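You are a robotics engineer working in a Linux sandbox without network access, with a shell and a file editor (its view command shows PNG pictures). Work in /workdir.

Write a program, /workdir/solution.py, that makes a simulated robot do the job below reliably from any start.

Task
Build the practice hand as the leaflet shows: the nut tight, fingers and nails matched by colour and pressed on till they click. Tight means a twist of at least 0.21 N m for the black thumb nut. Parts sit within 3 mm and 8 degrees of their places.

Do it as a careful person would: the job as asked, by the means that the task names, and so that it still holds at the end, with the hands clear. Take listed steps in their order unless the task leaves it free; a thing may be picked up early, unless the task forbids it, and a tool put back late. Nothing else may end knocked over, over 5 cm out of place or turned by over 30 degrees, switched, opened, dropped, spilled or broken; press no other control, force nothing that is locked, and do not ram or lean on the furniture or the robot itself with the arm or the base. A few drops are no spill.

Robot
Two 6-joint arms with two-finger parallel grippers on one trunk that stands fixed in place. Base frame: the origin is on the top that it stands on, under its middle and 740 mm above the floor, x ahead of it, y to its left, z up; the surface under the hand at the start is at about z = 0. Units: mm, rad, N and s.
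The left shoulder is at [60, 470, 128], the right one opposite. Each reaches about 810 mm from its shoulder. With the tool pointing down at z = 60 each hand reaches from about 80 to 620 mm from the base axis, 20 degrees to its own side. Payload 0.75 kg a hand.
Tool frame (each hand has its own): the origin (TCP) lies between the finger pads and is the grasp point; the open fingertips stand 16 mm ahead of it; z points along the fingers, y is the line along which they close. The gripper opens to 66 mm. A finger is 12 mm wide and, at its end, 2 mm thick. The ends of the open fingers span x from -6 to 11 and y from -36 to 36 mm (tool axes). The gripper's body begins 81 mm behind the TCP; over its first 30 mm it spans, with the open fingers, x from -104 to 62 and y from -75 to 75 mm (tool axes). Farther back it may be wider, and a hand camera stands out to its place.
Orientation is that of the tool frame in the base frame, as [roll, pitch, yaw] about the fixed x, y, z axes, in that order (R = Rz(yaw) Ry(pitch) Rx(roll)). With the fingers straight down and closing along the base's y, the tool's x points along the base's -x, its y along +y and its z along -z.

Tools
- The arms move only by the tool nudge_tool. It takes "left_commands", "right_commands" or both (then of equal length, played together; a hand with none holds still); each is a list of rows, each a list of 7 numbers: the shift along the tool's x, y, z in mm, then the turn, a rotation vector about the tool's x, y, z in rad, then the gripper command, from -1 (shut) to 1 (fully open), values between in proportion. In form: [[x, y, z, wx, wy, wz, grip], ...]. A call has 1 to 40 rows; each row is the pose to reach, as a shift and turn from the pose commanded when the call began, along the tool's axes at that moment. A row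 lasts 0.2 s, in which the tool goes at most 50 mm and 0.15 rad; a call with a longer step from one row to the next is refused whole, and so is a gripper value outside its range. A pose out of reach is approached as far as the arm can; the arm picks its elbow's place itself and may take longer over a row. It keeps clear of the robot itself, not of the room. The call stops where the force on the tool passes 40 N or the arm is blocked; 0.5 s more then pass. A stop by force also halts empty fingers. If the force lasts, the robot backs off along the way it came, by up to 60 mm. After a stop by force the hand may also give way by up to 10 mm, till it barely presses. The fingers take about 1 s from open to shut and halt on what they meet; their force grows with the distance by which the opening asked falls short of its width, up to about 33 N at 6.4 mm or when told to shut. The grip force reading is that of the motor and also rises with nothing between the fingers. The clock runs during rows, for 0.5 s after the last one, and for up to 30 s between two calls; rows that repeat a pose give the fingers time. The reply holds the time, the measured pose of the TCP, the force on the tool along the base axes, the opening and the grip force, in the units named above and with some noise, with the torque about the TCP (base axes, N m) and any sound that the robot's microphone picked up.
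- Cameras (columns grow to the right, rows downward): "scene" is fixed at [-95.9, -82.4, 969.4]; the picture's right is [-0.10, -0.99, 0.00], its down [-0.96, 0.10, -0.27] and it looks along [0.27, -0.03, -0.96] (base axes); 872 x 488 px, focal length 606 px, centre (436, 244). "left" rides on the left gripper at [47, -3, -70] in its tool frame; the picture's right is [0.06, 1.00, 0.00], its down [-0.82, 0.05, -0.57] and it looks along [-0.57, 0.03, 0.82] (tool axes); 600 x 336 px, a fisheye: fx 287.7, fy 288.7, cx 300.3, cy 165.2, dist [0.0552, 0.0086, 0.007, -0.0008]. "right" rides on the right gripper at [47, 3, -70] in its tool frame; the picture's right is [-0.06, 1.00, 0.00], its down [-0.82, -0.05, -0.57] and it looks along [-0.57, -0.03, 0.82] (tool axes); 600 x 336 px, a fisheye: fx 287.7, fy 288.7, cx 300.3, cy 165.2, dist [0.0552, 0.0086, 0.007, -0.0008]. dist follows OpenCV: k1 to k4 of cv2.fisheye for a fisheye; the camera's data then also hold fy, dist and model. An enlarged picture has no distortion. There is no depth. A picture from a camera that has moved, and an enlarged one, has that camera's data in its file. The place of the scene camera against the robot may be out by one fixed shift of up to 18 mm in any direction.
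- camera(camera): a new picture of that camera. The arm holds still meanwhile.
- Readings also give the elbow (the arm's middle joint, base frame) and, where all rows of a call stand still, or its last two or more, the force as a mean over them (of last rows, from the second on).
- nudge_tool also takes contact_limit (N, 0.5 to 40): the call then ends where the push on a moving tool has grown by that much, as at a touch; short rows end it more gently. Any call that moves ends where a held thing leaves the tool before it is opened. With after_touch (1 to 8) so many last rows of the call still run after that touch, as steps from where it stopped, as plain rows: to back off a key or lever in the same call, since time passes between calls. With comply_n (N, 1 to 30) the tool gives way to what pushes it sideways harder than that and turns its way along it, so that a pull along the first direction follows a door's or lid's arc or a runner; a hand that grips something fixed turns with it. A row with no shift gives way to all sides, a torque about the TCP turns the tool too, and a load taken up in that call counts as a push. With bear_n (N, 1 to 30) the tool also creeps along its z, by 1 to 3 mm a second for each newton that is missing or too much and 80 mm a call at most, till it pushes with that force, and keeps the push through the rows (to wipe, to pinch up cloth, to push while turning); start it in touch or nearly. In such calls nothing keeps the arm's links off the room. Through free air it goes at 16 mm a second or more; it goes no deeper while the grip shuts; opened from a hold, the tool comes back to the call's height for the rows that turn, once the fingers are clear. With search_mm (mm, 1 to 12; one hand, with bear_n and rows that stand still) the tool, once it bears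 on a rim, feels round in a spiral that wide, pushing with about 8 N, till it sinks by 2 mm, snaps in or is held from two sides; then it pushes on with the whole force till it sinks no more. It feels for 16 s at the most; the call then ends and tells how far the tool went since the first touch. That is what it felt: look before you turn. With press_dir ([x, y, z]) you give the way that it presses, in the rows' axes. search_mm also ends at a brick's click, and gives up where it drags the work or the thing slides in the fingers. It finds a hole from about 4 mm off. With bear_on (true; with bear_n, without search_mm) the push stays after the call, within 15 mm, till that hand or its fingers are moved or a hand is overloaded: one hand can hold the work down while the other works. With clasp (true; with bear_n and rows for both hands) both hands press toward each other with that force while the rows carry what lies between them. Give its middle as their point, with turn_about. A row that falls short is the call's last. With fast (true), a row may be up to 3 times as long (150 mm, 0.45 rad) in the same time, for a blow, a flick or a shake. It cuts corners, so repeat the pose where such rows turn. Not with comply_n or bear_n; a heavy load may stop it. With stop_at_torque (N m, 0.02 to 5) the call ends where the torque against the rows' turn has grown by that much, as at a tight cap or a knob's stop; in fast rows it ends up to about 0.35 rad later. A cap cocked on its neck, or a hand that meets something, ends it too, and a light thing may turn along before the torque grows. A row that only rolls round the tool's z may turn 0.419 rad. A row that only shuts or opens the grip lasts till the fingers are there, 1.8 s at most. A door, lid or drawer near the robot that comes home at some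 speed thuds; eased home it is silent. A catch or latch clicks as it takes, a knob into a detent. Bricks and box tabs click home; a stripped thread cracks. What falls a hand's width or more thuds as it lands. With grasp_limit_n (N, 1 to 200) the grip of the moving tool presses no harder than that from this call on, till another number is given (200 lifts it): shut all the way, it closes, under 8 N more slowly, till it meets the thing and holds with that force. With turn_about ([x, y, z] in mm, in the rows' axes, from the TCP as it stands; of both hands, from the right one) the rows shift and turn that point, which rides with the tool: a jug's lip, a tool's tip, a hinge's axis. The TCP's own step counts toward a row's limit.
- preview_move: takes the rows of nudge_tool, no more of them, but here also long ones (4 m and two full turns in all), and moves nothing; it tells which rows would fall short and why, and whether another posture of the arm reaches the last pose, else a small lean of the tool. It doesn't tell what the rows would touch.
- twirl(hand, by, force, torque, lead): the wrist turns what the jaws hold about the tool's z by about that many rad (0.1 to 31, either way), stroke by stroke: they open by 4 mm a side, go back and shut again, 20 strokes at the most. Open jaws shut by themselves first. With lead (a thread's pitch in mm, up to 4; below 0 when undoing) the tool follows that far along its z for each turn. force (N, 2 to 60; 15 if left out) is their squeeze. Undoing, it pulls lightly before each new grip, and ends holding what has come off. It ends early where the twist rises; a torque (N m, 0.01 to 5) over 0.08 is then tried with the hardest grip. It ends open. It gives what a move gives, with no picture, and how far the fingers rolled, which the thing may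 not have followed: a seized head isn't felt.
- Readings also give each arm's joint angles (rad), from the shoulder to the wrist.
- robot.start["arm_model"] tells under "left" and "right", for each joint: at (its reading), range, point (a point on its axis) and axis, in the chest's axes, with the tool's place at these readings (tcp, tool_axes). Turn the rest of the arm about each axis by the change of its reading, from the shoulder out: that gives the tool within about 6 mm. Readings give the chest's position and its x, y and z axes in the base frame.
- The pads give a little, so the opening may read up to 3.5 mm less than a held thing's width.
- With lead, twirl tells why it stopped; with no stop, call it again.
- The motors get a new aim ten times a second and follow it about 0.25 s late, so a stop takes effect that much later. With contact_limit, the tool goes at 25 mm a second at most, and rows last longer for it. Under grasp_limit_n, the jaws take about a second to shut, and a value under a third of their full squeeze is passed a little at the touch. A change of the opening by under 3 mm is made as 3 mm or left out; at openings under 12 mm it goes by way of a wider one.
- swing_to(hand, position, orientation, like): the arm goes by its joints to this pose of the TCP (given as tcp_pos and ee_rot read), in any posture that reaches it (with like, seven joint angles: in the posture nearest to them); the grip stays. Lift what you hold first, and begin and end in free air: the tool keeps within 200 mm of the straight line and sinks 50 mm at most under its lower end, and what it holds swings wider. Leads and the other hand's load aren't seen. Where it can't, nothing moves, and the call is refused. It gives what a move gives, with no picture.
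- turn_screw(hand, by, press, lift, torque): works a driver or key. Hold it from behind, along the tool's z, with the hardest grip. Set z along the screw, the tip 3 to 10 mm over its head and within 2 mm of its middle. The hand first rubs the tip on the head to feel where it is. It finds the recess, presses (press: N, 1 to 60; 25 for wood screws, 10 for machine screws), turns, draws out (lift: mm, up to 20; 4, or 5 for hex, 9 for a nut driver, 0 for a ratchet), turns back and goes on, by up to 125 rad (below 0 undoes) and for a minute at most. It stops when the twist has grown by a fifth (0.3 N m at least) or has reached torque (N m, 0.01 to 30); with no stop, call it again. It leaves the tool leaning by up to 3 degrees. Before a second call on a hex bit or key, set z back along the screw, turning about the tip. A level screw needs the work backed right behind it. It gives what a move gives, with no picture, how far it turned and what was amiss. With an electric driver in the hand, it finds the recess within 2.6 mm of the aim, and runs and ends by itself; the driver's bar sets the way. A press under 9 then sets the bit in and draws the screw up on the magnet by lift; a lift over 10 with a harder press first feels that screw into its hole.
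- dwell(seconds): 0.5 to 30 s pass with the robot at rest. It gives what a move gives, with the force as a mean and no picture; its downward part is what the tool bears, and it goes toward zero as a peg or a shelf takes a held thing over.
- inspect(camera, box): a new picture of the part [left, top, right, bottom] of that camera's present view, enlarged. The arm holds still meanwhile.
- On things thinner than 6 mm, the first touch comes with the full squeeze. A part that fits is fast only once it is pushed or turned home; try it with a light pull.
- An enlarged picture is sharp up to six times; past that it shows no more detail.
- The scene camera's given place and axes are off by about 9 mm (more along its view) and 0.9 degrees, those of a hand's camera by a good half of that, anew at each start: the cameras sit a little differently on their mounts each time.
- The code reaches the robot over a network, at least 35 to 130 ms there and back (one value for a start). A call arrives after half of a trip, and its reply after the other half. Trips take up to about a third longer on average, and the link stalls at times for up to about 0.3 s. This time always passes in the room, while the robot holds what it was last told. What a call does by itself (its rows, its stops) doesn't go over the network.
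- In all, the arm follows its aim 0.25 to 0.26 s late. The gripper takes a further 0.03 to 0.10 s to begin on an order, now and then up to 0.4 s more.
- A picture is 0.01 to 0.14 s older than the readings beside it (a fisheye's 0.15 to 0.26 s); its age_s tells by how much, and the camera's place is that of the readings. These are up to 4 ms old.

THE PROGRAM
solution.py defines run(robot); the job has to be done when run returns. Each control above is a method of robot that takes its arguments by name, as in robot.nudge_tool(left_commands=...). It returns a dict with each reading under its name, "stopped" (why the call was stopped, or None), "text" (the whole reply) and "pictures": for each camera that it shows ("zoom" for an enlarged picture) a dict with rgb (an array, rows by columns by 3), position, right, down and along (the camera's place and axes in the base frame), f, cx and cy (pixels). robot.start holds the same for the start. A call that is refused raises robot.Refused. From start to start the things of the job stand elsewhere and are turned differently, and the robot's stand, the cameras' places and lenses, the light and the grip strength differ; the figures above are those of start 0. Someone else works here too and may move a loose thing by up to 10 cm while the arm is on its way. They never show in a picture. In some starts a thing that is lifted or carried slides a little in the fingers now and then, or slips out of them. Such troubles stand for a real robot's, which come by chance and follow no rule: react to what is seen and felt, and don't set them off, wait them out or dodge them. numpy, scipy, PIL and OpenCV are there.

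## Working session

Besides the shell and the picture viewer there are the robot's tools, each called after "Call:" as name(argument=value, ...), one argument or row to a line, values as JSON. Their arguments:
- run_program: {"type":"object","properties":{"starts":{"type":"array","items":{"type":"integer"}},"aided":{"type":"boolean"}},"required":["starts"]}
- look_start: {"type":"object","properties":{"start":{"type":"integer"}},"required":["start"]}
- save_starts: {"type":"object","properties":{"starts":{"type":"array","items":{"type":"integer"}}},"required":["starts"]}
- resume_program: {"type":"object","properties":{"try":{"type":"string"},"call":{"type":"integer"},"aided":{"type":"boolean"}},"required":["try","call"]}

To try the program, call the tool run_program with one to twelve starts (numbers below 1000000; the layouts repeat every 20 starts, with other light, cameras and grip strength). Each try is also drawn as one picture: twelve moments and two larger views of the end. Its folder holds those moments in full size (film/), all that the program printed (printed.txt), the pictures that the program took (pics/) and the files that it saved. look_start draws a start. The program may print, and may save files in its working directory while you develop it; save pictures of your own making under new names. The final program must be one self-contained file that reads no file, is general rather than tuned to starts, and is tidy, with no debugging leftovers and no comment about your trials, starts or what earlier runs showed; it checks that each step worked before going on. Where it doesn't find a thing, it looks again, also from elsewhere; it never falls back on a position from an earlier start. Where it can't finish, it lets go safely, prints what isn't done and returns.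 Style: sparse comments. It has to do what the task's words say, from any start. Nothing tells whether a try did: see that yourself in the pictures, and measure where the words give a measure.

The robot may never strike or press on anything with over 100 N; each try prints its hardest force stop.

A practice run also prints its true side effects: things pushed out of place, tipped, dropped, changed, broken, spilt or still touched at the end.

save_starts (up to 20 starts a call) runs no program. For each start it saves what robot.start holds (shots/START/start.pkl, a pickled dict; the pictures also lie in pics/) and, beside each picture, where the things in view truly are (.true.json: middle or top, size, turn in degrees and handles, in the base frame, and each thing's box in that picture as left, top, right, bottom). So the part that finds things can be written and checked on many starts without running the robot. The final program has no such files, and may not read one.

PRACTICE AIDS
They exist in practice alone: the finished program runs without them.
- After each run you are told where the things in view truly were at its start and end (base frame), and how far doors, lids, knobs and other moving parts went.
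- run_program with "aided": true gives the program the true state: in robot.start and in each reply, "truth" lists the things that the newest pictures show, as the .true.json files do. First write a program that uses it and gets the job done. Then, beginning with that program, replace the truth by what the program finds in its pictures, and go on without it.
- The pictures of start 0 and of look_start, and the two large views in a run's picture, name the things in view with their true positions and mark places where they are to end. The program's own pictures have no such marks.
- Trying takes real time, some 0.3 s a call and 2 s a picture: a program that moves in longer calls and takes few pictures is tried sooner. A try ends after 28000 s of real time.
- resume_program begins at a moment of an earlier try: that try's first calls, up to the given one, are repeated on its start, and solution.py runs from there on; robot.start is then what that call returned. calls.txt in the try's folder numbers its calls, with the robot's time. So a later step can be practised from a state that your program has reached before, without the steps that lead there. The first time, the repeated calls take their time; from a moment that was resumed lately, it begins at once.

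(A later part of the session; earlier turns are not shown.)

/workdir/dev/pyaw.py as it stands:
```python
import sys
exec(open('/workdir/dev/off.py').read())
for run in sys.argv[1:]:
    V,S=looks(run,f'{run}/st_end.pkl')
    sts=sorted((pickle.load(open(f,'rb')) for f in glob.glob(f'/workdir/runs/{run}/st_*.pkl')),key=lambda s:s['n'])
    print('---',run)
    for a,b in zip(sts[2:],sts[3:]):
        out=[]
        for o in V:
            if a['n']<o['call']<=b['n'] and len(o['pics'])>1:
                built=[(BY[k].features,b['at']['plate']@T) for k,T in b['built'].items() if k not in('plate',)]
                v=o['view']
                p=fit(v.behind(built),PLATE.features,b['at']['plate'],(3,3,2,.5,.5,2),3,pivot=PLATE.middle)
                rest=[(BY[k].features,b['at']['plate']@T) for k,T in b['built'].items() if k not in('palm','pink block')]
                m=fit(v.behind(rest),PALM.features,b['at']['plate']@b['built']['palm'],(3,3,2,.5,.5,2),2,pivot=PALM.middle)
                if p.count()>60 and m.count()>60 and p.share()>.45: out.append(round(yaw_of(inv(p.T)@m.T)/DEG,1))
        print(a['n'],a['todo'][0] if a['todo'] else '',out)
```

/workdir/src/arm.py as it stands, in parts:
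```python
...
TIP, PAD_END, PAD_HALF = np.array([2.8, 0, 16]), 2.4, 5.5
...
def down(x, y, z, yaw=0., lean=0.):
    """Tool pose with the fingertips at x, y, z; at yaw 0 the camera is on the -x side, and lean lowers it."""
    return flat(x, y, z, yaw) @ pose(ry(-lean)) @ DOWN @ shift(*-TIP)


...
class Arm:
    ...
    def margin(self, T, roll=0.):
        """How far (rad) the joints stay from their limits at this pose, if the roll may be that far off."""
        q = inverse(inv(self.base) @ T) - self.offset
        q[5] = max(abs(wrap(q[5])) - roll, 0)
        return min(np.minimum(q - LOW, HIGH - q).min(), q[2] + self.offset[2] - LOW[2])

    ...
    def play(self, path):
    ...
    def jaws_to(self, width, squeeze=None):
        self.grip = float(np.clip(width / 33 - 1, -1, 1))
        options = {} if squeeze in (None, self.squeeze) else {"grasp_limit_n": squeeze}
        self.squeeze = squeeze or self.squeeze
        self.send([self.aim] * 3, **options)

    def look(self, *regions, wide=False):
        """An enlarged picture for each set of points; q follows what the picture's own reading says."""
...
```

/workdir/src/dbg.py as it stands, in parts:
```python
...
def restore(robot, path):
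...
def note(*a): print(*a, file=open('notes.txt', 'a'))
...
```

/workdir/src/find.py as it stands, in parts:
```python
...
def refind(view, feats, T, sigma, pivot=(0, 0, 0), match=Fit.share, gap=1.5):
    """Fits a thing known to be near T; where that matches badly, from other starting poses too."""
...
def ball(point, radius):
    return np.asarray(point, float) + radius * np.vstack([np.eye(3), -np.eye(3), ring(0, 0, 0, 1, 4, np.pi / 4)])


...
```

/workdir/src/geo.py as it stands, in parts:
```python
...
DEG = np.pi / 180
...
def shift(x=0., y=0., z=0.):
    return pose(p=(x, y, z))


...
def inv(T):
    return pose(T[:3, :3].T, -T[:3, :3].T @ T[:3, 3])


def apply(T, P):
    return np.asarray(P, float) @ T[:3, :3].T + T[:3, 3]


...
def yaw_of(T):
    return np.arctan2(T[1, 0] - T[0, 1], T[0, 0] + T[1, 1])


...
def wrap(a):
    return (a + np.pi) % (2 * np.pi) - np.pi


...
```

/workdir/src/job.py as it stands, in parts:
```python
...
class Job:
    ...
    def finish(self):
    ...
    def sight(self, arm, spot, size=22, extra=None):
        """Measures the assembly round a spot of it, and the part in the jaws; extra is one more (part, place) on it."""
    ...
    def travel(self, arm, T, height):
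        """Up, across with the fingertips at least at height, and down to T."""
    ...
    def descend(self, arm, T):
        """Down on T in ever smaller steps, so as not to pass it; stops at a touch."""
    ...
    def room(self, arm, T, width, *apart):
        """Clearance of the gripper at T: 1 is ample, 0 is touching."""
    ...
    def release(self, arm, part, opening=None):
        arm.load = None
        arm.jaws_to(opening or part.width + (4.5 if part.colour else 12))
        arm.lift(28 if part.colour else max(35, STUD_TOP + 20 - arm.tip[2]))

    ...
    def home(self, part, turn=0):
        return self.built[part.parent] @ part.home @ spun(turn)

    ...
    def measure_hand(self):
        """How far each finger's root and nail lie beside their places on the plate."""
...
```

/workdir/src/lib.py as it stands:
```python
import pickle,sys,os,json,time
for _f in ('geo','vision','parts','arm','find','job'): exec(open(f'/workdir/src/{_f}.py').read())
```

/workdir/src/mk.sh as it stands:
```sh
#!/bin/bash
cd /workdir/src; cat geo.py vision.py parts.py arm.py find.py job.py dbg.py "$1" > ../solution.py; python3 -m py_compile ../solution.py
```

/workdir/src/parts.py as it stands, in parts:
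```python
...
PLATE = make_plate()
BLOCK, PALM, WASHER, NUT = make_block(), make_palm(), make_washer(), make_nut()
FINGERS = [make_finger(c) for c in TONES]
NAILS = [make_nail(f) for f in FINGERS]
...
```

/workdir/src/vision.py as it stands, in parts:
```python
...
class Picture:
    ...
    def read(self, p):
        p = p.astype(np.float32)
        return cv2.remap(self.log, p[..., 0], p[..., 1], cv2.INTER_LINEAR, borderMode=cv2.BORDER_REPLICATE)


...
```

View /workdir/runs/053_start5/film.png

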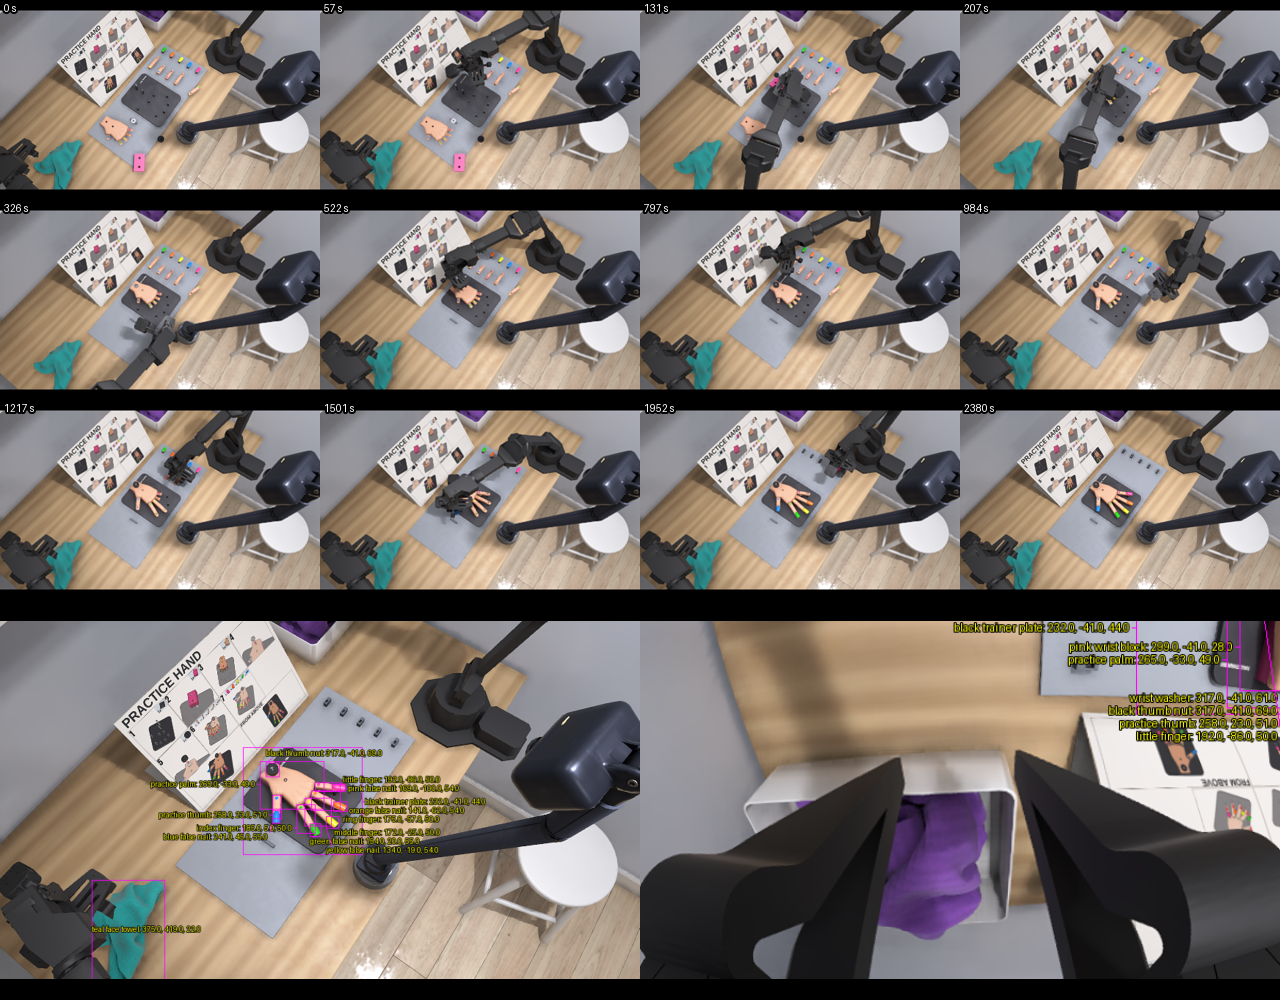

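```bash
cd /workdir/runs; cat ../dev/lg.py; python3 ../dev/lg.py 053_start5 1-60 right | cut -c1-200; grep -nE "plug|pressed|offset|picked|put_back|tighten|heard|^==" 051_start5/notes.txt | cut -c1-190
```

```text
import pickle,sys,numpy as np
np.set_printoptions(precision=2,suppress=True,linewidth=200,legacy='1.25')
L=pickle.load(open(sys.argv[1]+'/log.pkl','rb')); a,b=map(int,sys.argv[2].split('-')); h=sys.argv[3]; rows=len(sys.argv)>4
for n in range(a,b+1):
    name,k,o=L[n]
    if isinstance(o,str): print(n,name,o); continue
    if name in('inspect','camera'): print(n,name,k); continue
    r=k.get(h+'_commands')
    print(n,name,len(r) if r else '',{x:y for x,y in k.items() if 'commands' not in x} or '','t',o['t'],np.array(o[h+'_tcp_pos']),np.array(o[h+'_ee_rot']),'F',np.array(o[h+'_force']),'w',o[h+'_width'],'q',np.array(o[h+'_joint angles']),o['stopped'] or '')
    if rows and r: print(np.array(r))
1 nudge_tool 4  t 2046.5 [ 178.3 -103.5  141.2] [-3.11 -0.    2.08] F [-1.1 -1.1 -8. ] w 21.1 q [1.25 0.13 0.   1.7  0.02 1.33 2.3 ] 
2 nudge_tool 39  t 2054.9 [ 330.7 -421.9  244.5] [ 3.12 -0.01 -3.11] F [-10.3   0.5  -7.4] w 21.1 q [ 0.16 -0.27  0.    1.8   0.02  1.62  0.12] 
3 inspect {'camera': 'scene', 'box': [309, 154, 513, 338]}
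4 nudge_tool 3  t 2058.2 [ 331.  -422.7  244.9] [ 3.12 -0.01 -3.11] F [-0.5 -1.5 -0.5] w 25.0 q [ 0.16 -0.27  0.    1.8   0.02  1.62  0.13] 
5 nudge_tool 40  t 2066.9 [189.6 -93.4 124.1] [-3.13  0.03  0.41] F [ -4.3 -11.8  -1.1] w 25.0 q [ 1.23  0.18  0.    1.69  0.03  1.28 -2.33] 
6 nudge_tool 7  t 2068.9 [186.1 -92.2  85.2] [-3.13  0.02  0.43] F [2.1 2.  5.1] w 25.0 q [ 1.24  0.23  0.    1.76  0.03  1.16 -2.35] 
7 inspect {'camera': 'right', 'box': [124, 84, 466, 94]}
8 inspect {'camera': 'right', 'box': [0, 0, 600, 336]}
9 nudge_tool 10  t 2075.7 [184.9 -91.5  71.2] [-3.12  0.02  0.43] F [1.8 3.4 5.5] w 25.0 q [ 1.24  0.24  0.    1.79  0.03  1.1  -2.35] 
10 nudge_tool 10  t 2078.3 [185.1 -89.6  70.5] [-3.13  0.01  0.43] F [1.8 2.3 4.6] w 25.0 q [ 1.24  0.25  0.    1.78  0.02  1.11 -2.34] 
11 nudge_tool 10  t 2080.9 [183.2 -92.1  72.3] [-3.13  0.01  0.43] F [1.7 3.2 5.3] w 25.0 q [ 1.24  0.24  0.    1.79  0.02  1.11 -2.34] 
12 nudge_tool 10  t 2083.6 [184.5 -91.2  70.8] [-3.13  0.01  0.43] F [1.  2.  5.2] w 25.0 q [ 1.24  0.24  0.    1.79  0.02  1.11 -2.34] 
13 nudge_tool 10  t 2086.2 [183.9 -90.4  71.9] [-3.13  0.02  0.43] F [0.5 3.4 5.3] w 25.0 q [ 1.24  0.24  0.    1.79  0.02  1.11 -2.33] 
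14 nudge_tool 4  t 2087.6 [183.2 -91.5  67.3] [-3.13  0.02  0.43] F [0.6 3.5 5.5] w 25.0 q [ 1.24  0.25  0.    1.8   0.02  1.1  -2.33] 
15 nudge_tool 2  t 2088.7 [183.2 -91.8  67. ] [-3.13  0.02  0.43] F [-0.1  1.9  5.3] w 25.0 q [ 1.24  0.25  0.    1.8   0.02  1.1  -2.33] 
16 nudge_tool 2  t 2089.7 [183.4 -92.   65.4] [-3.13  0.02  0.42] F [1.8 2.3 6.1] w 25.0 q [ 1.24  0.25  0.    1.8   0.02  1.1  -2.33] 
17 nudge_tool 2  t 2090.7 [183.2 -92.3  65.3] [-3.13  0.02  0.42] F [1.7 4.  1.2] w 25.0 q [ 1.24  0.25  0.    1.8   0.02  1.1  -2.33] 
18 nudge_tool 3  t 2092.2 [183.5 -92.5  65.3] [-3.13  0.02  0.43] F [1.9 4.3 1.3] w 14.5 q [ 1.24  0.25  0.    1.8   0.02  1.1  -2.33] 
19 nudge_tool 3  t 2093.8 [183.4 -92.   65.2] [-3.13  0.02  0.43] F [1.6 5.5 2.1] w 19.4 q [ 1.25  0.25  0.    1.8   0.02  1.1  -2.33] 
20 nudge_tool 4  t 2095.2 [182.6 -92.3  90.4] [-3.14  0.03  0.43] F [ 0.7  0.1 -6.8] w 19.4 q [ 1.24  0.22  0.    1.75  0.02  1.18 -2.33] 
21 nudge_tool 5  t 2096.9 [183.4 -93.1 141.5] [3.14 0.04 0.43] F [ 1.3 -1.6 -8. ] w 19.4 q [ 1.24  0.17  0.    1.64  0.02  1.35 -2.33] 
22 nudge_tool 40  t 2105.6 [ 319.3 -402.   238.7] [ 3.12 -0.01 -2.88] F [-9.4 -1.2 -7.6] w 19.4 q [ 0.24 -0.29  0.    1.85  0.02  1.6  -0.02] 
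23 nudge_tool 8  t 2107.9 [ 331.7 -421.7  244.3] [ 3.12 -0.02 -3.11] F [-9.2 -0.3 -8.2] w 19.4 q [ 0.15 -0.26  0.    1.8   0.03  1.62  0.12] 
24 inspect {'camera': 'scene', 'box': [310, 154, 513, 339]}
25 nudge_tool 3  t 2111.8 [ 332.2 -422.2  244.9] [ 3.12 -0.02 -3.11] F [-0.3 -1.1 -1.5] w 25.3 q [ 0.15 -0.26  0.    1.8   0.02  1.62  0.12] 
26 nudge_tool 40  t 2120.4 [188.9 -92.8 124.6] [-3.13  0.02  0.4 ] F [ -4.2 -12.5  -2.7] w 25.3 q [ 1.23  0.18  0.    1.69  0.02  1.28 -2.32] 
27 nudge_tool 7  t 2122.4 [185.3 -90.3  83.9] [-3.13  0.02  0.43] F [1.7 3.5 5.3] w 25.3 q [ 1.24  0.23  0.    1.76  0.02  1.16 -2.34] 
28 inspect {'camera': 'right', 'box': [126, 85, 472, 95]}
29 inspect {'camera': 'right', 'box': [0, 0, 600, 336]}
30 nudge_tool 10  t 2129.3 [182.6 -91.7  70.9] [-3.13  0.02  0.42] F [1.9 2.6 5.1] w 25.3 q [ 1.25  0.24  0.    1.8   0.02  1.1  -2.33] 
31 nudge_tool 10  t 2131.9 [183.3 -90.6  71.5] [-3.13  0.02  0.43] F [1.8 2.7 5.5] w 25.3 q [ 1.25  0.24  0.    1.79  0.02  1.11 -2.34] 
32 nudge_tool 4  t 2133.4 [183.5 -90.1  66.6] [-3.13  0.02  0.43] F [-0.2  3.2  5.3] w 25.3 q [ 1.25  0.25  0.    1.79  0.02  1.1  -2.34] 
33 nudge_tool 2  t 2134.4 [183.4 -90.6  66.5] [-3.13  0.02  0.43] F [-1.  -4.5 -0.4] w 25.3 q [ 1.25  0.25  0.    1.79  0.02  1.1  -2.34] 
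34 nudge_tool 3  t 2135.8 [184.6 -92.1  66.1] [-3.13  0.02  0.44] F [ 0.7 -2.8  1.4] w 14.3 q [ 1.24  0.25  0.    1.79  0.02  1.1  -2.35] 
35 nudge_tool 3  t 2137.7 [184.5 -91.3  66. ] [-3.13  0.02  0.43] F [ 0.1 -0.9  1.2] w 19.4 q [ 1.24  0.25  0.    1.79  0.02  1.1  -2.34] 
36 nudge_tool 4  t 2139.1 [184.3 -92.5  91.2] [-3.14  0.03  0.43] F [-0.1 -0.7 -7.4] w 19.4 q [ 1.24  0.22  0.    1.75  0.02  1.19 -2.33] 
37 nudge_tool 5  t 2140.7 [184.4 -92.1 141.3] [3.14 0.04 0.43] F [ 0.4 -0.5 -7.9] w 19.4 q [ 1.24  0.18  0.    1.63  0.02  1.36 -2.34] 
38 nudge_tool 40  t 2149.4 [ 319.4 -403.   238.4] [ 3.12 -0.01 -2.88] F [-8.2 -1.6 -7.7] w 19.4 q [ 0.24 -0.29  0.    1.85  0.02  1.6  -0.02] 
39 nudge_tool 8  t 2151.6 [ 330.9 -421.4  244.3] [ 3.12 -0.01 -3.1 ] F [-8.9 -0.4 -7.4] w 19.4 q [ 0.16 -0.27  0.    1.8   0.02  1.62  0.12] 
40 inspect {'camera': 'scene', 'box': [310, 154, 513, 339]}
41 nudge_tool 3  t 2155.1 [ 332.  -423.   244.2] [ 3.12 -0.02 -3.1 ] F [-0.6 -1.4 -1.9] w 25.3 q [ 0.15 -0.27  0.    1.8   0.02  1.62  0.12] 
42 nudge_tool 40  t 2163.9 [ 194.8 -109.4  131.6] [-3.13  0.02  0.24] F [ -3.5 -11.3  -1.8] w 25.3 q [ 1.2   0.13  0.    1.73  0.02  1.28 -2.19] 
43 nudge_tool 11  t 2166.7 [184.5 -92.1  85.7] [-3.14  0.02  0.43] F [0.6 2.5 5.3] w 25.3 q [ 1.24  0.23  0.    1.76  0.02  1.16 -2.33] 
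44 inspect {'camera': 'right', 'box': [127, 77, 464, 87]}
45 inspect {'camera': 'right', 'box': [0, 0, 600, 336]}
46 nudge_tool 10  t 2173.5 [183.6 -90.3  71.4] [-3.13  0.01  0.43] F [1.6 3.4 5.1] w 25.3 q [ 1.25  0.24  0.    1.79  0.02  1.1  -2.33] 
47 nudge_tool 4  t 2174.9 [184.3 -90.1  67.4] [-3.13  0.01  0.43] F [0.4 3.1 4.5] w 25.3 q [ 1.24  0.25  0.    1.79  0.02  1.09 -2.33] 
48 nudge_tool 2  t 2176.0 [184.4 -90.4  66.5] [-3.13  0.01  0.43] F [0.7 3.5 5.4] w 25.3 q [ 1.24  0.25  0.    1.8   0.02  1.09 -2.33] 
49 nudge_tool 2  t 2177.0 [184.  -91.7  66.3] [-3.13  0.02  0.43] F [-3.6 -8.8 -2.7] w 25.3 q [ 1.24  0.25  0.    1.8   0.02  1.1  -2.33] 
50 nudge_tool 3  t 2178.6 [184.9 -92.3  66.4] [-3.13  0.02  0.44] F [-0.7  0.1  2.8] w 14.5 q [ 1.24  0.25  0.    1.8   0.02  1.1  -2.35] 
51 nudge_tool 3  t 2180.1 [184.9 -91.8  66.3] [-3.13  0.01  0.43] F [0.1 1.7 1.8] w 19.4 q [ 1.24  0.25  0.    1.8   0.02  1.09 -2.34] 
52 nudge_tool 4  t 2181.5 [186.1 -91.6  90.4] [-3.14  0.02  0.42] F [ 0.4 -1.9 -7.5] w 19.4 q [ 1.24  0.23  0.    1.75  0.02  1.18 -2.33] 
53 nudge_tool 5  t 2183.1 [187.8 -90.8 141.3] [-3.14  0.03  0.42] F [ 0.  -2.2 -7.7] w 19.4 q [ 1.23  0.18  0.    1.63  0.02  1.35 -2.34] 
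54 nudge_tool 40  t 2191.8 [ 319.2 -403.9  240. ] [ 3.12 -0.01 -2.88] F [-10.   -0.8  -8. ] w 19.4 q [ 0.23 -0.29  0.    1.84  0.03  1.61 -0.03] 
55 nudge_tool 8  t 2194.0 [ 331.7 -422.7  244.1] [ 3.12 -0.02 -3.1 ] F [-9.4  0.1 -7.4] w 19.4 q [ 0.15 -0.26  0.    1.8   0.03  1.62  0.12] 
56 inspect {'camera': 'scene', 'box': [309, 154, 513, 339]}
57 nudge_tool 3  t 2197.7 [ 331.8 -423.1  245. ] [ 3.12 -0.02 -3.11] F [-0.6 -0.7 -1.3] w 25.3 q [ 0.15 -0.26  0.    1.8   0.03  1.62  0.12] 
58 nudge_tool 40  t 2206.3 [ 195.6 -111.   131.8] [-3.14  0.03  0.24] F [ -4.4 -11.3  -2.7] w 25.3 q [ 1.2   0.13  0.    1.73  0.02  1.29 -2.2 ] 
59 nudge_tool 11  t 2209.2 [184.3 -89.2  83.2] [-3.13  0.02  0.43] F [1.6 1.7 5.7] w 25.3 q [ 1.24  0.24  0.    1.75  0.02  1.16 -2.34] 
60 inspect {'camera': 'right', 'box': [127, 84, 477, 94]}
24:== pink_block call 36 cpu 9 wall 119 [ 0.45  0.04  0.19  0.21 -0.1  -0.25] [-0.25 -0.38 -0.52 -0.09  0.08 -0.04]
36:picked pink block width 45.1 tip in part [-0.41  0.02  7.48] tilt 25.2 camera x 0.9
60:offset pink block [0.54 0.11 0.93 0.03 0.11 0.2 ] clicked False
61:== palm call 84 cpu 10 wall 257 [ 0.51  0.09  0.24  0.21 -0.17 -0.17] [-0.25 -0.38 -0.52 -0.09  0.08 -0.04]
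73:picked palm width 49.6 tip in part [10.   -0.02  6.46] tilt 24.9 camera x 0.91
99:offset palm [ 0.1  -0.32  0.83  0.   -0.13  0.07] clicked False
100:== washer call 135 cpu 14 wall 370 [ 0.5   0.08  0.24  0.22 -0.16 -0.18] [-0.25 -0.38 -0.52 -0.09  0.08 -0.04]
114:picked washer width 21.1 tip in part [-0.24  0.03 -0.03] tilt 24.6 camera x 0.91
129:offset washer [ 0.42 -0.36  0.8   0.13  0.51  0.14] clicked False
130:== thumb_nut call 181 cpu 16 wall 467 [ 0.51  0.03  0.27  0.25 -0.14 -0.12] [-0.25 -0.38 -0.52 -0.09  0.08 -0.04]
142:picked thumb nut width 27.7 tip in part [ 0.07 -0.1   6.78] tilt 25.0 camera x -0.87
154:offset thumb nut [-0.2  -0.03  1.05 -0.08  0.67  1.12] clicked False
155:== screw call 219 cpu 20 wall 540 [ 0.52  0.01  0.19  0.29 -0.16 -0.22] [-0.25 -0.38 -0.52 -0.09  0.08 -0.04]
180:tighten 0.125 friction 0.06 [ 0.2   0.08  0.15  0.16  0.14  0.15  0.13  0.1   0.12  0.12  0.12  0.1   0.13  0.16  0.14  0.17  0.08  0.05  0.03  0.04  0.11  0.17  0.17  0.2   0.17 -0.03]
188:tighten 0.245 friction 0.06 [0.21 0.19 0.17 0.2  0.17 0.2  0.2  0.19 0.15 0.16 0.14 0.08 0.05 0.06 0.11 0.2  0.15 0.24 0.23 0.24 0.22 0.24 0.27 0.26 0.35 0.05]
196:tighten 0.37 friction 0.06 [ 0.29  0.36  0.33  0.39  0.37  0.35  0.28  0.33  0.3   0.29  0.16  0.23  0.13  0.15  0.14 -0.03  0.03  0.11  0.25  0.29  0.4   0.39  0.47 -0.03]
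197:== blue_finger call 419 cpu 23 wall 1316 [ 0.52  0.01  0.19  0.29 -0.16 -0.22] [ 0.   -0.25 -0.47  0.15  0.21  0.02]
209:picked blue finger width 18.2 tip in part [13.88 -0.03  8.21] tilt 0.5 camera x -1.0
226:plug True [-0.03  0.19  3.61  0.17  0.05  0.27]
229:offset blue finger [ 0.25 -0.45  0.63 -0.48  2.48 -0.33] clicked False
235:  # 487 nudge_tool heard: snap
237:pressed blue finger True place [257.55  12.82  43.22]
240:offset blue finger [ 0.3  -0.12  1.22 -0.45  0.34  0.19] clicked True
241:== green_finger call 493 cpu 32 wall 1521 [ 0.52  0.01  0.19  0.29 -0.16 -0.22] [ 0.01 -0.35 -0.81  0.23  0.12 -0.33]
262:picked green finger width 16.3 tip in part [12.34  0.12  8.18] tilt 0.8 camera x -1.0
275:plug True [ 0.04  0.09  1.4   0.06 -0.23 -0.44]
278:offset green finger [-0.07 -0.14 -0.22  0.49  1.49 -0.69] clicked False
284:  # 571 nudge_tool heard: snap
286:pressed green finger True place [197.87   1.41  42.96]
289:offset green finger [ 0.22 -0.32  0.44 -0.6  -0.21  0.34] clicked True
290:== yellow_finger call 577 cpu 43 wall 1725 [ 0.52  0.01  0.19  0.29 -0.16 -0.22] [ 0.02 -0.38 -0.51  0.25  0.1  -0.01]
302:picked yellow finger width 16.7 tip in part [12.05 -0.07  9.06] tilt 0.2 camera x -1.0
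315:plug True [-1.09  0.14  2.53  0.19  0.14 -0.1 ]
318:offset yellow finger [-1.04  0.04  0.92  0.15  1.76 -0.29] clicked False
323:  # 636 nudge_tool heard: snap
325:pressed yellow finger True place [190.5  -21.56  43.06]
328:offset yellow finger [ 0.27 -0.31 -0.5   0.16 -1.01  0.63] clicked True
329:== orange_finger call 642 cpu 51 wall 1990 [ 0.52  0.01  0.19  0.29 -0.16 -0.22] [-0.   -0.39 -0.54  0.25  0.09 -0.03]
341:picked orange finger width 16.0 tip in part [12.8   0.02  8.7 ] tilt 0.7 camera x -1.0
360:plug True [ 0.05 -0.29  1.27 -0.13 -0.18 -0.2 ]
363:offset orange finger [-0.35 -0.21 -0.39 -0.82  1.53 -0.16] clicked False
369:  # 711 nudge_tool heard: snap
371:pressed orange finger True place [190.39 -45.53  43.  ]
374:offset orange finger [ 0.16 -0.33 -0.1  -0.8  -0.28 -0.01] clicked True
375:== pink_finger call 717 cpu 61 wall 2284 [ 0.52  0.01  0.19  0.29 -0.16 -0.22] [-0.01 -0.38 -0.56  0.25  0.08 -0.04]
388:picked pink finger width 14.8 tip in part [13.7  -0.06  8.4 ] tilt 0.4 camera x -1.0
401:plug True [-0.03  0.07  1.41  0.26  0.33  0.05]
404:offset pink finger [-0.41  0.1   0.49 -0.44  3.6   3.89] clicked False
410:  # 776 nudge_tool heard: snap
412:pressed pink finger True place [196.7  -68.96  43.52]
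415:offset pink finger [ 0.03 -0.1   0.03 -0.94  0.41  3.96] clicked True
416:== blue_nail call 782 cpu 75 wall 2546 [ 0.52  0.01  0.19  0.29 -0.16 -0.22] [ 0.01 -0.4  -0.57  0.25  0.08 -0.05]
429:picked blue nail width 14.1 tip in part [ 0.98 -0.24  0.99] tilt 2.6 camera x 1.0
433:  # 810 nudge_tool heard: pop
449:plug True [ 0.65  1.19  1.06  0.14 -1.08  0.47]
452:offset blue nail [ 0.51  1.15 -1.27  0.54 -0.29  0.59] clicked False
455:  # 851 nudge_tool heard: snap
457:pressed blue nail True place [238.05  44.18  54.93]
460:offset blue nail [-0.16  1.24 -0.33 -1.84 -2.52  0.86] clicked True
461:== green_nail call 857 cpu 90 wall 2967 [ 0.52  0.01  0.19  0.29 -0.16 -0.22] [-0.01 -0.39 -0.59  0.27  0.09 -0.08]
474:picked green nail width 13.9 tip in part [ 0.27 -0.09  0.93] tilt 1.8 camera x 1.0
488:plug True [ 0.42  0.06  2.41  0.5  -1.28 -0.15]
491:offset green nail [ 0.41 -0.03  0.86  0.63 -1.26 -0.07] clicked False
495:  # 911 nudge_tool heard: snap
497:pressed green nail True place [149.39  23.7   55.16]
500:offset green nail [-0.35 -0.59 -0.31 -1.91 -3.12 -1.  ] clicked True
501:== yellow_nail call 917 cpu 106 wall 3227 [ 0.52  0.01  0.19  0.29 -0.16 -0.22] [-0.   -0.39 -0.53  0.26  0.09 -0.01]
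513:picked yellow nail width 13.9 tip in part [ 0.6  -0.07  1.84] tilt 2.1 camera x 1.0
527:plug True [ 0.54 -0.09  3.18  0.32 -2.16 -0.08]
530:offset yellow nail [ 0.43 -0.15  1.27  0.37 -1.63 -0.01] clicked False
537:  # 970 nudge_tool heard: snap
539:pressed yellow nail True place [129.12 -12.64  55.67]
542:offset yellow nail [-0.21 -0.94 -1.53 -1.27 -0.   -0.11] clicked True
543:== orange_nail call 976 cpu 122 wall 3498 [ 0.52  0.01  0.19  0.29 -0.16 -0.22] [-0.01 -0.39 -0.5   0.27  0.09 -0.  ]
555:picked orange nail width 14.1 tip in part [ 0.01 -0.14  0.75] tilt 2.5 camera x 1.0
570:plug True [-0.06 -0.16  3.33  0.06 -1.05 -0.2 ]
573:offset orange nail [-0.05 -0.42  1.37  0.13 -0.35  0.06] clicked False
580:  # 1034 nudge_tool heard: snap
582:pressed orange nail True place [134.47 -52.63  55.45]
585:offset orange nail [-0.62 -0.79 -1.37 -1.77 -0.13 -0.03] clicked True
586:== pink_nail call 1040 cpu 140 wall 3784 [ 0.52  0.01  0.19  0.29 -0.16 -0.22] [-0.01 -0.39 -0.46  0.26  0.09  0.04]
598:picked pink nail width 13.9 tip in part [ 1.23 -0.08  1.15] tilt 2.9 camera x 1.0
613:plug True [-0.29 -0.01  3.22 -0.36 -1.28  0.14]
616:offset pink nail [-0.   -0.25  1.21  0.22 -0.95 -0.34] clicked False
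623:  # 1096 nudge_tool heard: snap
625:pressed pink nail True place [162.88 -88.92  55.25]
628:offset pink nail [ 0.06  0.25 -0.97  1.33 -0.09 -0.35] clicked True
629:== end call 1102 cpu 161 wall 4004 [ 0.52  0.01  0.19  0.29 -0.16 -0.22] [-0.01 -0.39 -0.46  0.26  0.09  0.04]
```

```bash
cd /workdir/runs; timeout 500 python3 ../dev/pyaw.py 051_start2 051_start13 051_start15 2>&1 | cut -c1-200
```

```text
--- 051_start2
149 washer [np.float64(-0.4), np.float64(-0.2), np.float64(-0.0)]
191 thumb nut [np.float64(0.1), np.float64(0.1), np.float64(-0.2)]
228 thumb nut [np.float64(-0.0)]
313 blue finger [np.float64(-0.1), np.float64(0.1), np.float64(-0.0), np.float64(0.1), np.float64(0.0), np.float64(0.0)]
388 green finger [np.float64(-0.4), np.float64(-0.4), np.float64(0.3), np.float64(0.6), np.float64(0.8), np.float64(0.8)]
446 yellow finger [np.float64(0.5), np.float64(0.5), np.float64(0.6), np.float64(0.8), np.float64(1.0), np.float64(1.0)]
506 orange finger [np.float64(1.2), np.float64(0.9), np.float64(1.7), np.float64(1.7), np.float64(1.9), np.float64(1.9)]
567 pink finger [np.float64(1.9), np.float64(2.1), np.float64(2.1)]
623 blue nail [np.float64(1.8), np.float64(1.8)]
686 green nail [np.float64(2.1), np.float64(2.0)]
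756 yellow nail [np.float64(2.0), np.float64(1.9)]
815 orange nail [np.float64(1.8), np.float64(2.0), np.float64(2.0)]
895 pink nail [np.float64(0.8), np.float64(1.4), np.float64(2.0), np.float64(1.7)]
--- 051_start13
164 washer [np.float64(-0.1), np.float64(-0.2), np.float64(-0.2)]
208 thumb nut [np.float64(-0.2), np.float64(-0.3), np.float64(-0.2)]
266 thumb nut [np.float64(-0.2)]
353 blue finger [np.float64(-0.1), np.float64(-0.2), np.float64(-0.2), np.float64(-0.1), np.float64(-0.2), np.float64(-0.0)]
421 green finger [np.float64(-0.6), np.float64(-0.5), np.float64(-0.5), np.float64(-0.3), np.float64(-0.1), np.float64(-0.1)]
482 yellow finger [np.float64(-0.2), np.float64(-0.5), np.float64(-0.6), np.float64(-0.2), np.float64(-0.2)]
548 orange finger [np.float64(0.0), np.float64(0.1), np.float64(0.1), np.float64(-0.1), np.float64(-0.2)]
609 pink finger [np.float64(-0.6), np.float64(-0.2)]
669 blue nail [np.float64(0.1), np.float64(0.4)]
737 green nail [np.float64(0.3)]
781 yellow nail [np.float64(0.4), np.float64(0.2)]
841 orange nail [np.float64(-0.2), np.float64(-0.5)]
905 pink nail [np.float64(-2.0), np.float64(-0.7)]
--- 051_start15
153 washer [np.float64(-0.0), np.float64(-0.0), np.float64(0.3)]
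194 thumb nut [np.float64(0.4), np.float64(0.5), np.float64(0.3)]
232 thumb nut [np.float64(0.4)]
317 blue finger [np.float64(0.4), np.float64(0.3), np.float64(0.8), np.float64(0.9), np.float64(1.0), np.float64(0.9)]
387 green finger [np.float64(0.4), np.float64(0.3), np.float64(-0.5), np.float64(-0.5), np.float64(1.3), np.float64(1.4)]
451 yellow finger [np.float64(1.1), np.float64(0.9), np.float64(0.7), np.float64(0.8), np.float64(1.0), np.float64(1.0)]
532 orange finger [np.float64(0.9), np.float64(1.0), np.float64(1.5), np.float64(1.4), np.float64(1.5), np.float64(1.4)]
592 pink finger [np.float64(2.4), np.float64(1.0), np.float64(1.5), np.float64(1.5)]
650 blue nail [np.float64(1.8), np.float64(1.9)]
734 green nail [np.float64(2.2), np.float64(2.1)]
795 yellow nail [np.float64(2.5), np.float64(2.1)]
859 orange nail [np.float64(0.9), np.float64(1.8), np.float64(1.9), np.float64(1.4)]
917 pink nail [np.float64(-1.0), np.float64(0.9), np.float64(-0.6), np.float64(1.4)]
```

```bash
cd /workdir/runs; python3 - <<'EOF'
import glob,pickle,numpy as np
np.set_printoptions(precision=1,suppress=True,linewidth=200)
exec(open('/workdir/src/lib.py').read())
for r in sorted(glob.glob('05[01]_*/st_end.pkl')):
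    d=r.split('/')[0]
    try: A=pickle.load(open(d+'/st_blue_nail.pkl','rb'))['built']; B=pickle.load(open(r,'rb'))['built']
    except Exception: continue
    def f(S): return np.array([wrap(yaw_of(S[p.name])-yaw_of(p.home))/DEG if p.name in S else np.nan for p in [PALM]+FINGERS])
    N=np.array([(inv(PALM.home@n.parent.home@n.home)@B[n.name]@shift(6))[1,3] if n.name in B else np.nan for n in NAILS])
    print(d.ljust(12),'before nails',f(A),'end',f(B),'nail y',N)
EOF
```

```text
050_start0   before nails [-0.1  0.8 -0.6 -1.5  1.7 -0.7] end [-0.1  0.4 -0.9 -1.5  1.6 -0.6] nail y [-0.2 -1.7 -2.9  1.6 -0.7]
050_start10  before nails [-0.7 -0.1 -0.5 -0.3  0.7  0.2] end [-0.7 -0.1 -0.6 -0.7  0.9  0.1] nail y [ 0.2 -0.   0.2  1.4  1.3]
050_start16  before nails [0.8 0.2 0.6 nan 1.3 1.3] end [0.8 0.3 0.9 nan 1.3 1.2] nail y [0.6 2.6 nan 2.5 2.9]
050_start18  before nails [-0.3 -0.  -0.  -0.5 -0.3  0.2] end [-0.3 -0.1 -0.  -0.5 -0.3  0.1] nail y [-1.8 -0.7 -1.6 -0.8 -0.1]
050_start4   before nails [-0.6 -0.4 -0.  -0.6  1.3 -0.7] end [-0.6 -0.4  0.1  0.1  1.1 -0.5] nail y [-1.  -0.9 -1.3 -0.1 -1.6]
051_start1   before nails [-0.1 -0.4 -0.7 -0.2 -0.1  0.1] end [-0.1 -0.3 -0.7 -0.2 -0.1  0. ] nail y [-0.4 -0.3 -0.5 -0.  -0.5]
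051_start11  before nails [-0.3  0.1  0.5 -0.2 -0.3  2.1] end [-0.3  0.1  0.5 -0.2 -0.3  1.9] nail y [-1.2  0.5 -1.3 -0.9  0.9]
051_start12  before nails [-0.4  0.2  1.  -0.1  1.3 -0. ] end [-0.4  0.   0.9  0.6  1.1  0.1] nail y [-1.7 -0.1 -1.5  0.4 -0.9]
051_start13  before nails [-0.5 -2.7  0.1 -0.4 -0.4  0.8] end [-0.5 -3.1  0.4  0.3 -0.4  0.8] nail y [-3.5  0.3 -0.9 -1.1 -0.6]
051_start14  before nails [-0.7 -0.5 -0.9 -1.2 -0.7 -0.6] end [-0.7 -0.5 -0.9 -1.2 -0.4 -0.6] nail y [-1.2 -1.5 -1.4 -1.7 -1.7]
051_start15  before nails [1.1 0.3 1.  1.  1.9 1.7] end [1.1 0.8 1.1 1.5 1.8 1.9] nail y [-0.1  2.2  3.5  4.2  4. ]
051_start2   before nails [-0.3  0.  -1.4  1.3 -1.4  0.1] end [-0.3  0.  -1.6  1.3 -1.2  0. ] nail y [-1.6 -3.3 -0.5 -3.5 -1.9]
051_start3   before nails [-0.1 -0.9 -0.4 -0.5 -1.1  0. ] end [-0.1 -1.  -0.8 -0.5 -0.7 -0.1] nail y [-1.7 -0.7 -1.7 -1.7 -0.6]
051_start5   before nails [0.1 0.3 0.4 0.7 0.1 4.2] end [0.1 0.3 0.4 0.7 0.1 4.1] nail y [ 1.6 -0.3 -0.1 -0.8  3.6]
051_start6   before nails [ 0.1  0.2 -0.4  0.  -0.1  1.1] end [ 0.1  0.1 -0.4  0.   0.2  1.2] nail y [-0.5  0.4  0.6  0.6  1.2]
051_start7   before nails [-0.1 -0.2 -0.4 -0.3  0.7 -0.3] end [-0.1 -0.2 -0.1 -1.   1.1 -0.3] nail y [-0.8  1.5  1.2  2.3  0.6]
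051_start8   before nails [-0.4 -0.5 -0.8 -0.3 -0.5 -0.1] end [-0.4 -0.7 -0.8 -0.3 -0.5 -0.1] nail y [-0.8 -0.7  0.1 -0.1 -1. ]
```

```bash
cd /workdir/src; cat > t_str.py <<'EOF'
def wring(job, part, x, z, opening, angle, most):
    arm = job.right
    T = max((job.built[part] @ down(x, 0, z, side) for side in (0, np.pi)),
            key=lambda T: min(arm.margin(job.at[PLATE] @ shift(z=30) @ T), arm.margin(job.at[PLATE] @ T), .2, job.room(arm, job.at[PLATE] @ shift(z=20) @ T, opening)))
    arm.jaws_to(opening, 200)
    job.travel(arm, job.at[PLATE] @ shift(z=20) @ T, 110)
    job.sight(arm, apply(T, TIP), 70)
    job.descend(arm, job.at[PLATE] @ T)
    arm.jaws_to(0)
    q0 = arm.q[5]; note('WRING', part.name, angle, 'width', arm.width, 'torque', arm.torque)
    for k in range(16):
        arm.play([arm.aim + [0, 0, 0, 0, 0, np.sign(angle) * .015]] * 3)
        note('   roll', round((arm.q[5] - q0) / DEG, 2), 'lead', round((arm.aim[5] - arm.q[5]) / DEG, 2), 'torque', arm.torque[2], 'w', arm.width, arm.force)
        if abs(arm.q[5] - q0) > abs(angle) * DEG or abs(arm.torque[2]) > most: break
    view = arm.look(ball(apply(job.at[PLATE] @ T, TIP), 70))
    refind(view, part.features, job.at[PLATE] @ job.built[part], (1.5, 1.5, 1, .3, .3, 3))
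    job.release(arm, part, opening)
    job.measure_hand()
def test(robot):
    job = restore(robot, '/workdir/runs/051_start5/st_end.pkl')
    job.measure_hand()
    try:
        wring(job, FINGERS[4], 10, 9, FINGERS[4].width + 4.5, 5, .6)
        wring(job, FINGERS[0], 10, 9, FINGERS[0].width + 4.5, 5, .6)
        wring(job, PALM, 0, 8, 62, -3, 1.5)
        wring(job, PALM, 0, 8, 62, 3, 1.5)
    except Trouble as t: print(t)
    job.finish()
EOF
./mk.sh t_str.py
```

```text
(no output)
```

Call:
resume_program(
  try="051_start5",
  call=1102,
)

```text
start 5: the program ran to its end; ended at 2265 s after 113 calls; force stops 0; side effects: none; picture: runs/054_start5/film.png
truly, at the start (base frame, mm): black trainer plate middle [232.0, -40.0, 44.0], turned -90.0 degrees; pink wrist block middle [99.0, 229.0, 18.0], turned 35.0 degrees; practice palm middle [278.0, 180.0, 19.0], turned -90.0 degrees; wrist washer middle [235.0, 95.0, 17.0], turned -90.0 degrees; black thumb nut middle [85.0, 91.0, 10.0], turned 29.0 degrees; practice thumb middle [287.0, -197.0, 16.0], turned 58.0 degrees; index finger middle [88.0, -199.0, 14.0], turned -171.0 degrees; middle finger middle [340.0, -210.0, 16.0], turned 8.0 degrees; ring finger middle [183.0, -207.0, 16.0], turned -8.0 degrees; little finger middle [235.0, -198.0, 16.0], turned -24.0 degrees; blue false nail middle [184.0, -302.0, 22.0], turned 58.0 degrees; green false nail middle [338.0, -302.0, 22.0], turned 24.0 degrees; yellow false nail middle [235.0, -301.0, 22.0], turned 8.0 degrees; orange false nail middle [287.0, -301.0, 22.0], turned -8.0 degrees; pink false nail middle [132.0, -302.0, 22.0], turned -24.0 degrees; teal face towel middle [375.0, 419.0, 22.0], its own corners [[468.0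, 491.0, 5.0], [379.0, 390.0, 3.0], [439.0, 387.0, 14.0], [277.0, 532.0, 3.0]], 24% lying open
truly, at the end (base frame, mm): black trainer plate middle [232.0, -42.0, 44.0], turned -90.0 degrees; pink wrist block middle [299.0, -42.0, 28.0], turned -90.0 degrees; practice palm middle [265.0, -33.0, 49.0], turned -91.0 degrees; wrist washer middle [317.0, -42.0, 61.0], turned -103.0 degrees; black thumb nut middle [317.0, -42.0, 69.0], turned 152.0 degrees; practice thumb middle [260.0, 23.0, 51.0], turned -89.0 degrees; index finger middle [185.0, 6.0, 50.0], turned -90.0 degrees; middle finger middle [172.0, -24.0, 50.0], turned -90.0 degrees; ring finger middle [174.0, -56.0, 50.0], turned -91.0 degrees; little finger middle [192.0, -85.0, 50.0], turned -87.0 degrees; blue false nail middle [244.0, 46.0, 55.0], turned -90.0 degrees; green false nail middle [155.0, 21.0, 55.0], turned -91.0 degrees; yellow false nail middle [135.0, -18.0, 54.0], turned -91.0 degrees; orange false nail middle [140.0, -61.0, 54.0], turned -91.0 degrees; pink false nail middle [168.0, -99.0, 54.0], turned -87.0 degrees; teal face towel middle [375.0, 419.0, 22.0], its own corners [[468.0, 491.0, 5.0], [379.0, 390.0, 3.0], [439.0, 387.0, 14.0], [277.0, 532.0, 3.0]], 24% lying open
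```

```bash
cd /workdir/runs/054_start5; cut -c1-200 notes.txt | grep -vE "sink|settle|dot 2./24 edge"; cat printed.txt
```

```text
  ov1 plate 0.77 d [-0.21 -0.06 -1.05 -0.47 -0.09 -0.44] edge 186/196 post 9/40 top 1/4 stud 26/31 pin 6/25
hand roots [-0.08  0.11 -0.36 -0.38 -0.13] nails [ 2.45  0.22  0.25 -0.28  3.6 ]
  ov7 asm 0.77 d [-1.08 -0.04  0.83 -0.02 -0.28 -0.07] edge 507/659 post 11/15 pin 16/25 hole 4/24 tab 12/12 dot 87/96
  descend [1.14 0.47]
WRING pink finger 5 width 14.8 torque [ 0.3   0.03 -0.01]
   roll 0.06 lead 0.9 torque 0.2 w 14.8 [1.14 4.61 0.17]
   roll 0.17 lead 1.65 torque 0.29 w 14.8 [-0.47  0.52 -0.18]
   roll 0.99 lead 1.69 torque 0.39 w 14.8 [ 0.8   3.56 -0.06]
   roll 1.69 lead 1.85 torque 0.41 w 14.8 [-3.18 -4.88 -2.36]
   roll 2.74 lead 1.66 torque 0.44 w 15.0 [0.64 3.9  1.33]
   roll 2.78 lead 2.48 torque 0.47 w 15.0 [-0.76  0.12 -0.06]
   roll 3.77 lead 2.35 torque 0.52 w 15.0 [1.94 6.14 1.43]
   roll 4.57 lead 2.4 torque 0.68 w 15.1 [-0.1  -0.89 -0.36]
  ov8 pink finger 0.55 d [ 0.27 -0.24 -0.29  0.02  0.04 -0.99] dot 23/24 slot 4/26 edge 45/80
  ov9 plate 0.82 d [ 1.08  0.02 -1.27 -0.17  0.22  0.08] edge 186/197 post 6/28 top 0/1 stud 31/31 pin 8/25
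hand roots [-0.05  0.14 -0.17 -0.19  0.02] nails [ 2.47  0.36  0.47 -0.1   3.68]
  ov15 asm 0.73 d [-1.64  0.51  1.57 -0.18 -0.24  0.22] edge 504/671 stud 15/31 pin 8/25 hole 33/43 face 18/29 dot 78/99
  descend [ 1.32 -0.68]
WRING blue finger 5 width 18.2 torque [ 0.36 -0.09  0.03]
   roll 1.02 lead 0.02 torque 0.02 w 18.2 [-3.02 -7.8   0.22]
   roll 1.58 lead 0.33 torque -0.01 w 18.2 [-3.14 -8.06 -0.16]
   roll 2.31 lead 0.46 torque 0.05 w 18.2 [2.18 4.52 1.89]
   roll 3.14 lead 0.48 torque -0.01 w 18.2 [2.52 5.52 1.5 ]
   roll 3.95 lead 0.54 torque 0.07 w 18.2 [ 6.76 15.82  5.99]
   roll 4.84 lead 0.5 torque 0.04 w 18.2 [3.24 6.42 1.8 ]
   roll 5.34 lead 0.87 torque 0.11 w 18.2 [-0.54 -2.77 -0.28]
  ov16 blue finger 0.42 d [ 0.79  0.32 -0.04  0.06  0.04  0.72] dot 24/24 slot 9/26 edge 19/74
  ov17 plate 0.80 d [ 1.39 -0.49 -2.01  0.02  0.21 -0.24] edge 183/197 post 3/30 top 0/2 stud 31/31 pin 11/25
  ov20 asm 0.73 d [ 0.47  0.   -0.05 -0.01 -0.04  0.58] dot 19/24 edge 143/197
hand roots [ 0.22  0.36  0.   -0.04  0.11] nails [-0.04  0.52  0.71  0.1   3.79]
  ov23 asm 0.72 d [-0.22  0.55  1.28 -0.11  0.15 -0.06] edge 264/346 stud 1/31 pin 25/25 hole 44/44 face 31/46 dot 4/24
  descend [ 1.62 -2.02]
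WRING palm -3 width 50.0 torque [-0.27  0.29 -0.02]
   roll 0.0 lead -1.03 torque -0.24 w 50.0 [1.58 3.21 0.58]
   roll -0.27 lead -1.62 torque -0.38 w 50.0 [1.2  3.41 0.45]
   roll -0.67 lead -2.07 torque -0.52 w 49.8 [0.95 2.57 0.02]
   roll -0.8 lead -2.81 torque -0.73 w 49.8 [0.17 2.77 0.18]
   roll -0.96 lead -3.51 torque -0.82 w 49.8 [ 4.51 10.85  3.07]
   roll -1.31 lead -4.02 torque -0.96 w 49.8 [-4.16 -3.04 -0.08]
   roll -2.5 lead -3.68 torque -0.98 w 49.8 [-1.38  1.29 -0.11]
   roll -2.66 lead -4.39 torque -1.1 w 49.8 [-1.21  1.66  0.68]
   roll -3.07 lead -4.83 torque -1.24 w 49.8 [-0.42  3.31  0.39]
  ov24 palm 0.39 d [ 0.31  0.55 -0.44  0.    0.08  2.52] hole 36/56 edge 17/56 peg 0/28 tab 12/25
  ov25 plate 0.87 d [ 0.23 -1.26 -1.29  0.17 -0.06 -0.17] edge 187/196 post 14/25 top 0/2 stud 31/31 pin 12/25
hand roots [1.67 2.93 2.66 2.58 2.75] nails [0.07 4.69 5.02 4.25 7.5 ]
  ov31 asm 0.69 d [-0.08  0.78  1.28 -0.14  0.09 -0.07] edge 249/336 stud 2/31 pin 25/25 hole 44/44 face 27/46 dot 4/24
  descend [0.7 0.2]
WRING palm 3 width 49.6 torque [-0.41  0.43 -0.02]
   roll 0.0 lead 0.97 torque 0.08 w 49.6 [2.03 2.91 3.64]
   roll 0.14 lead 1.69 torque 0.36 w 49.6 [ -7.82 -12.29   0.25]
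   roll 0.15 lead 2.54 torque 0.64 w 49.6 [ -7.12 -12.24  -0.34]
   roll 0.19 lead 3.36 torque 0.83 w 49.6 [-1.86 -3.87  2.14]
   roll 0.28 lead 4.13 torque 0.96 w 49.6 [ 0.18 -0.91  2.15]
   roll 0.95 lead 4.31 torque 1.14 w 49.6 [-1.19 -4.57  1.28]
   roll 1.73 lead 4.4 torque 1.07 w 49.6 [-0.76 -4.93  1.68]
   roll 2.42 lead 4.57 torque 1.1 w 49.8 [-3.96 -9.83 -0.14]
   roll 2.92 lead 4.93 torque 1.29 w 49.8 [-2.11 -6.09  0.16]
   roll 4.11 lead 4.6 torque 1.25 w 50.0 [-1.47 -5.53 -0.07]
  ov32 palm 0.37 d [ 0.44  0.8  -0.37  0.   -0.   -0.59] hole 32/56 edge 19/56 peg 0/28 tab 10/25
  ov33 plate 0.74 d [ 0.17 -0.8  -1.45  0.13 -0.07 -0.01] edge 186/196 post 13/61 top 2/10 stud 31/31 pin 8/25
hand roots [-0.81 -1.13 -1.55 -1.58 -1.44] nails [ 0.06 -1.65 -1.73 -2.36  1.57]
== end call 1211 cpu 25 wall 334 [ 0.52  0.01  0.19  0.29 -0.16 -0.22] [-0.02 -0.39 -0.46  0.26  0.1   0.05]
```

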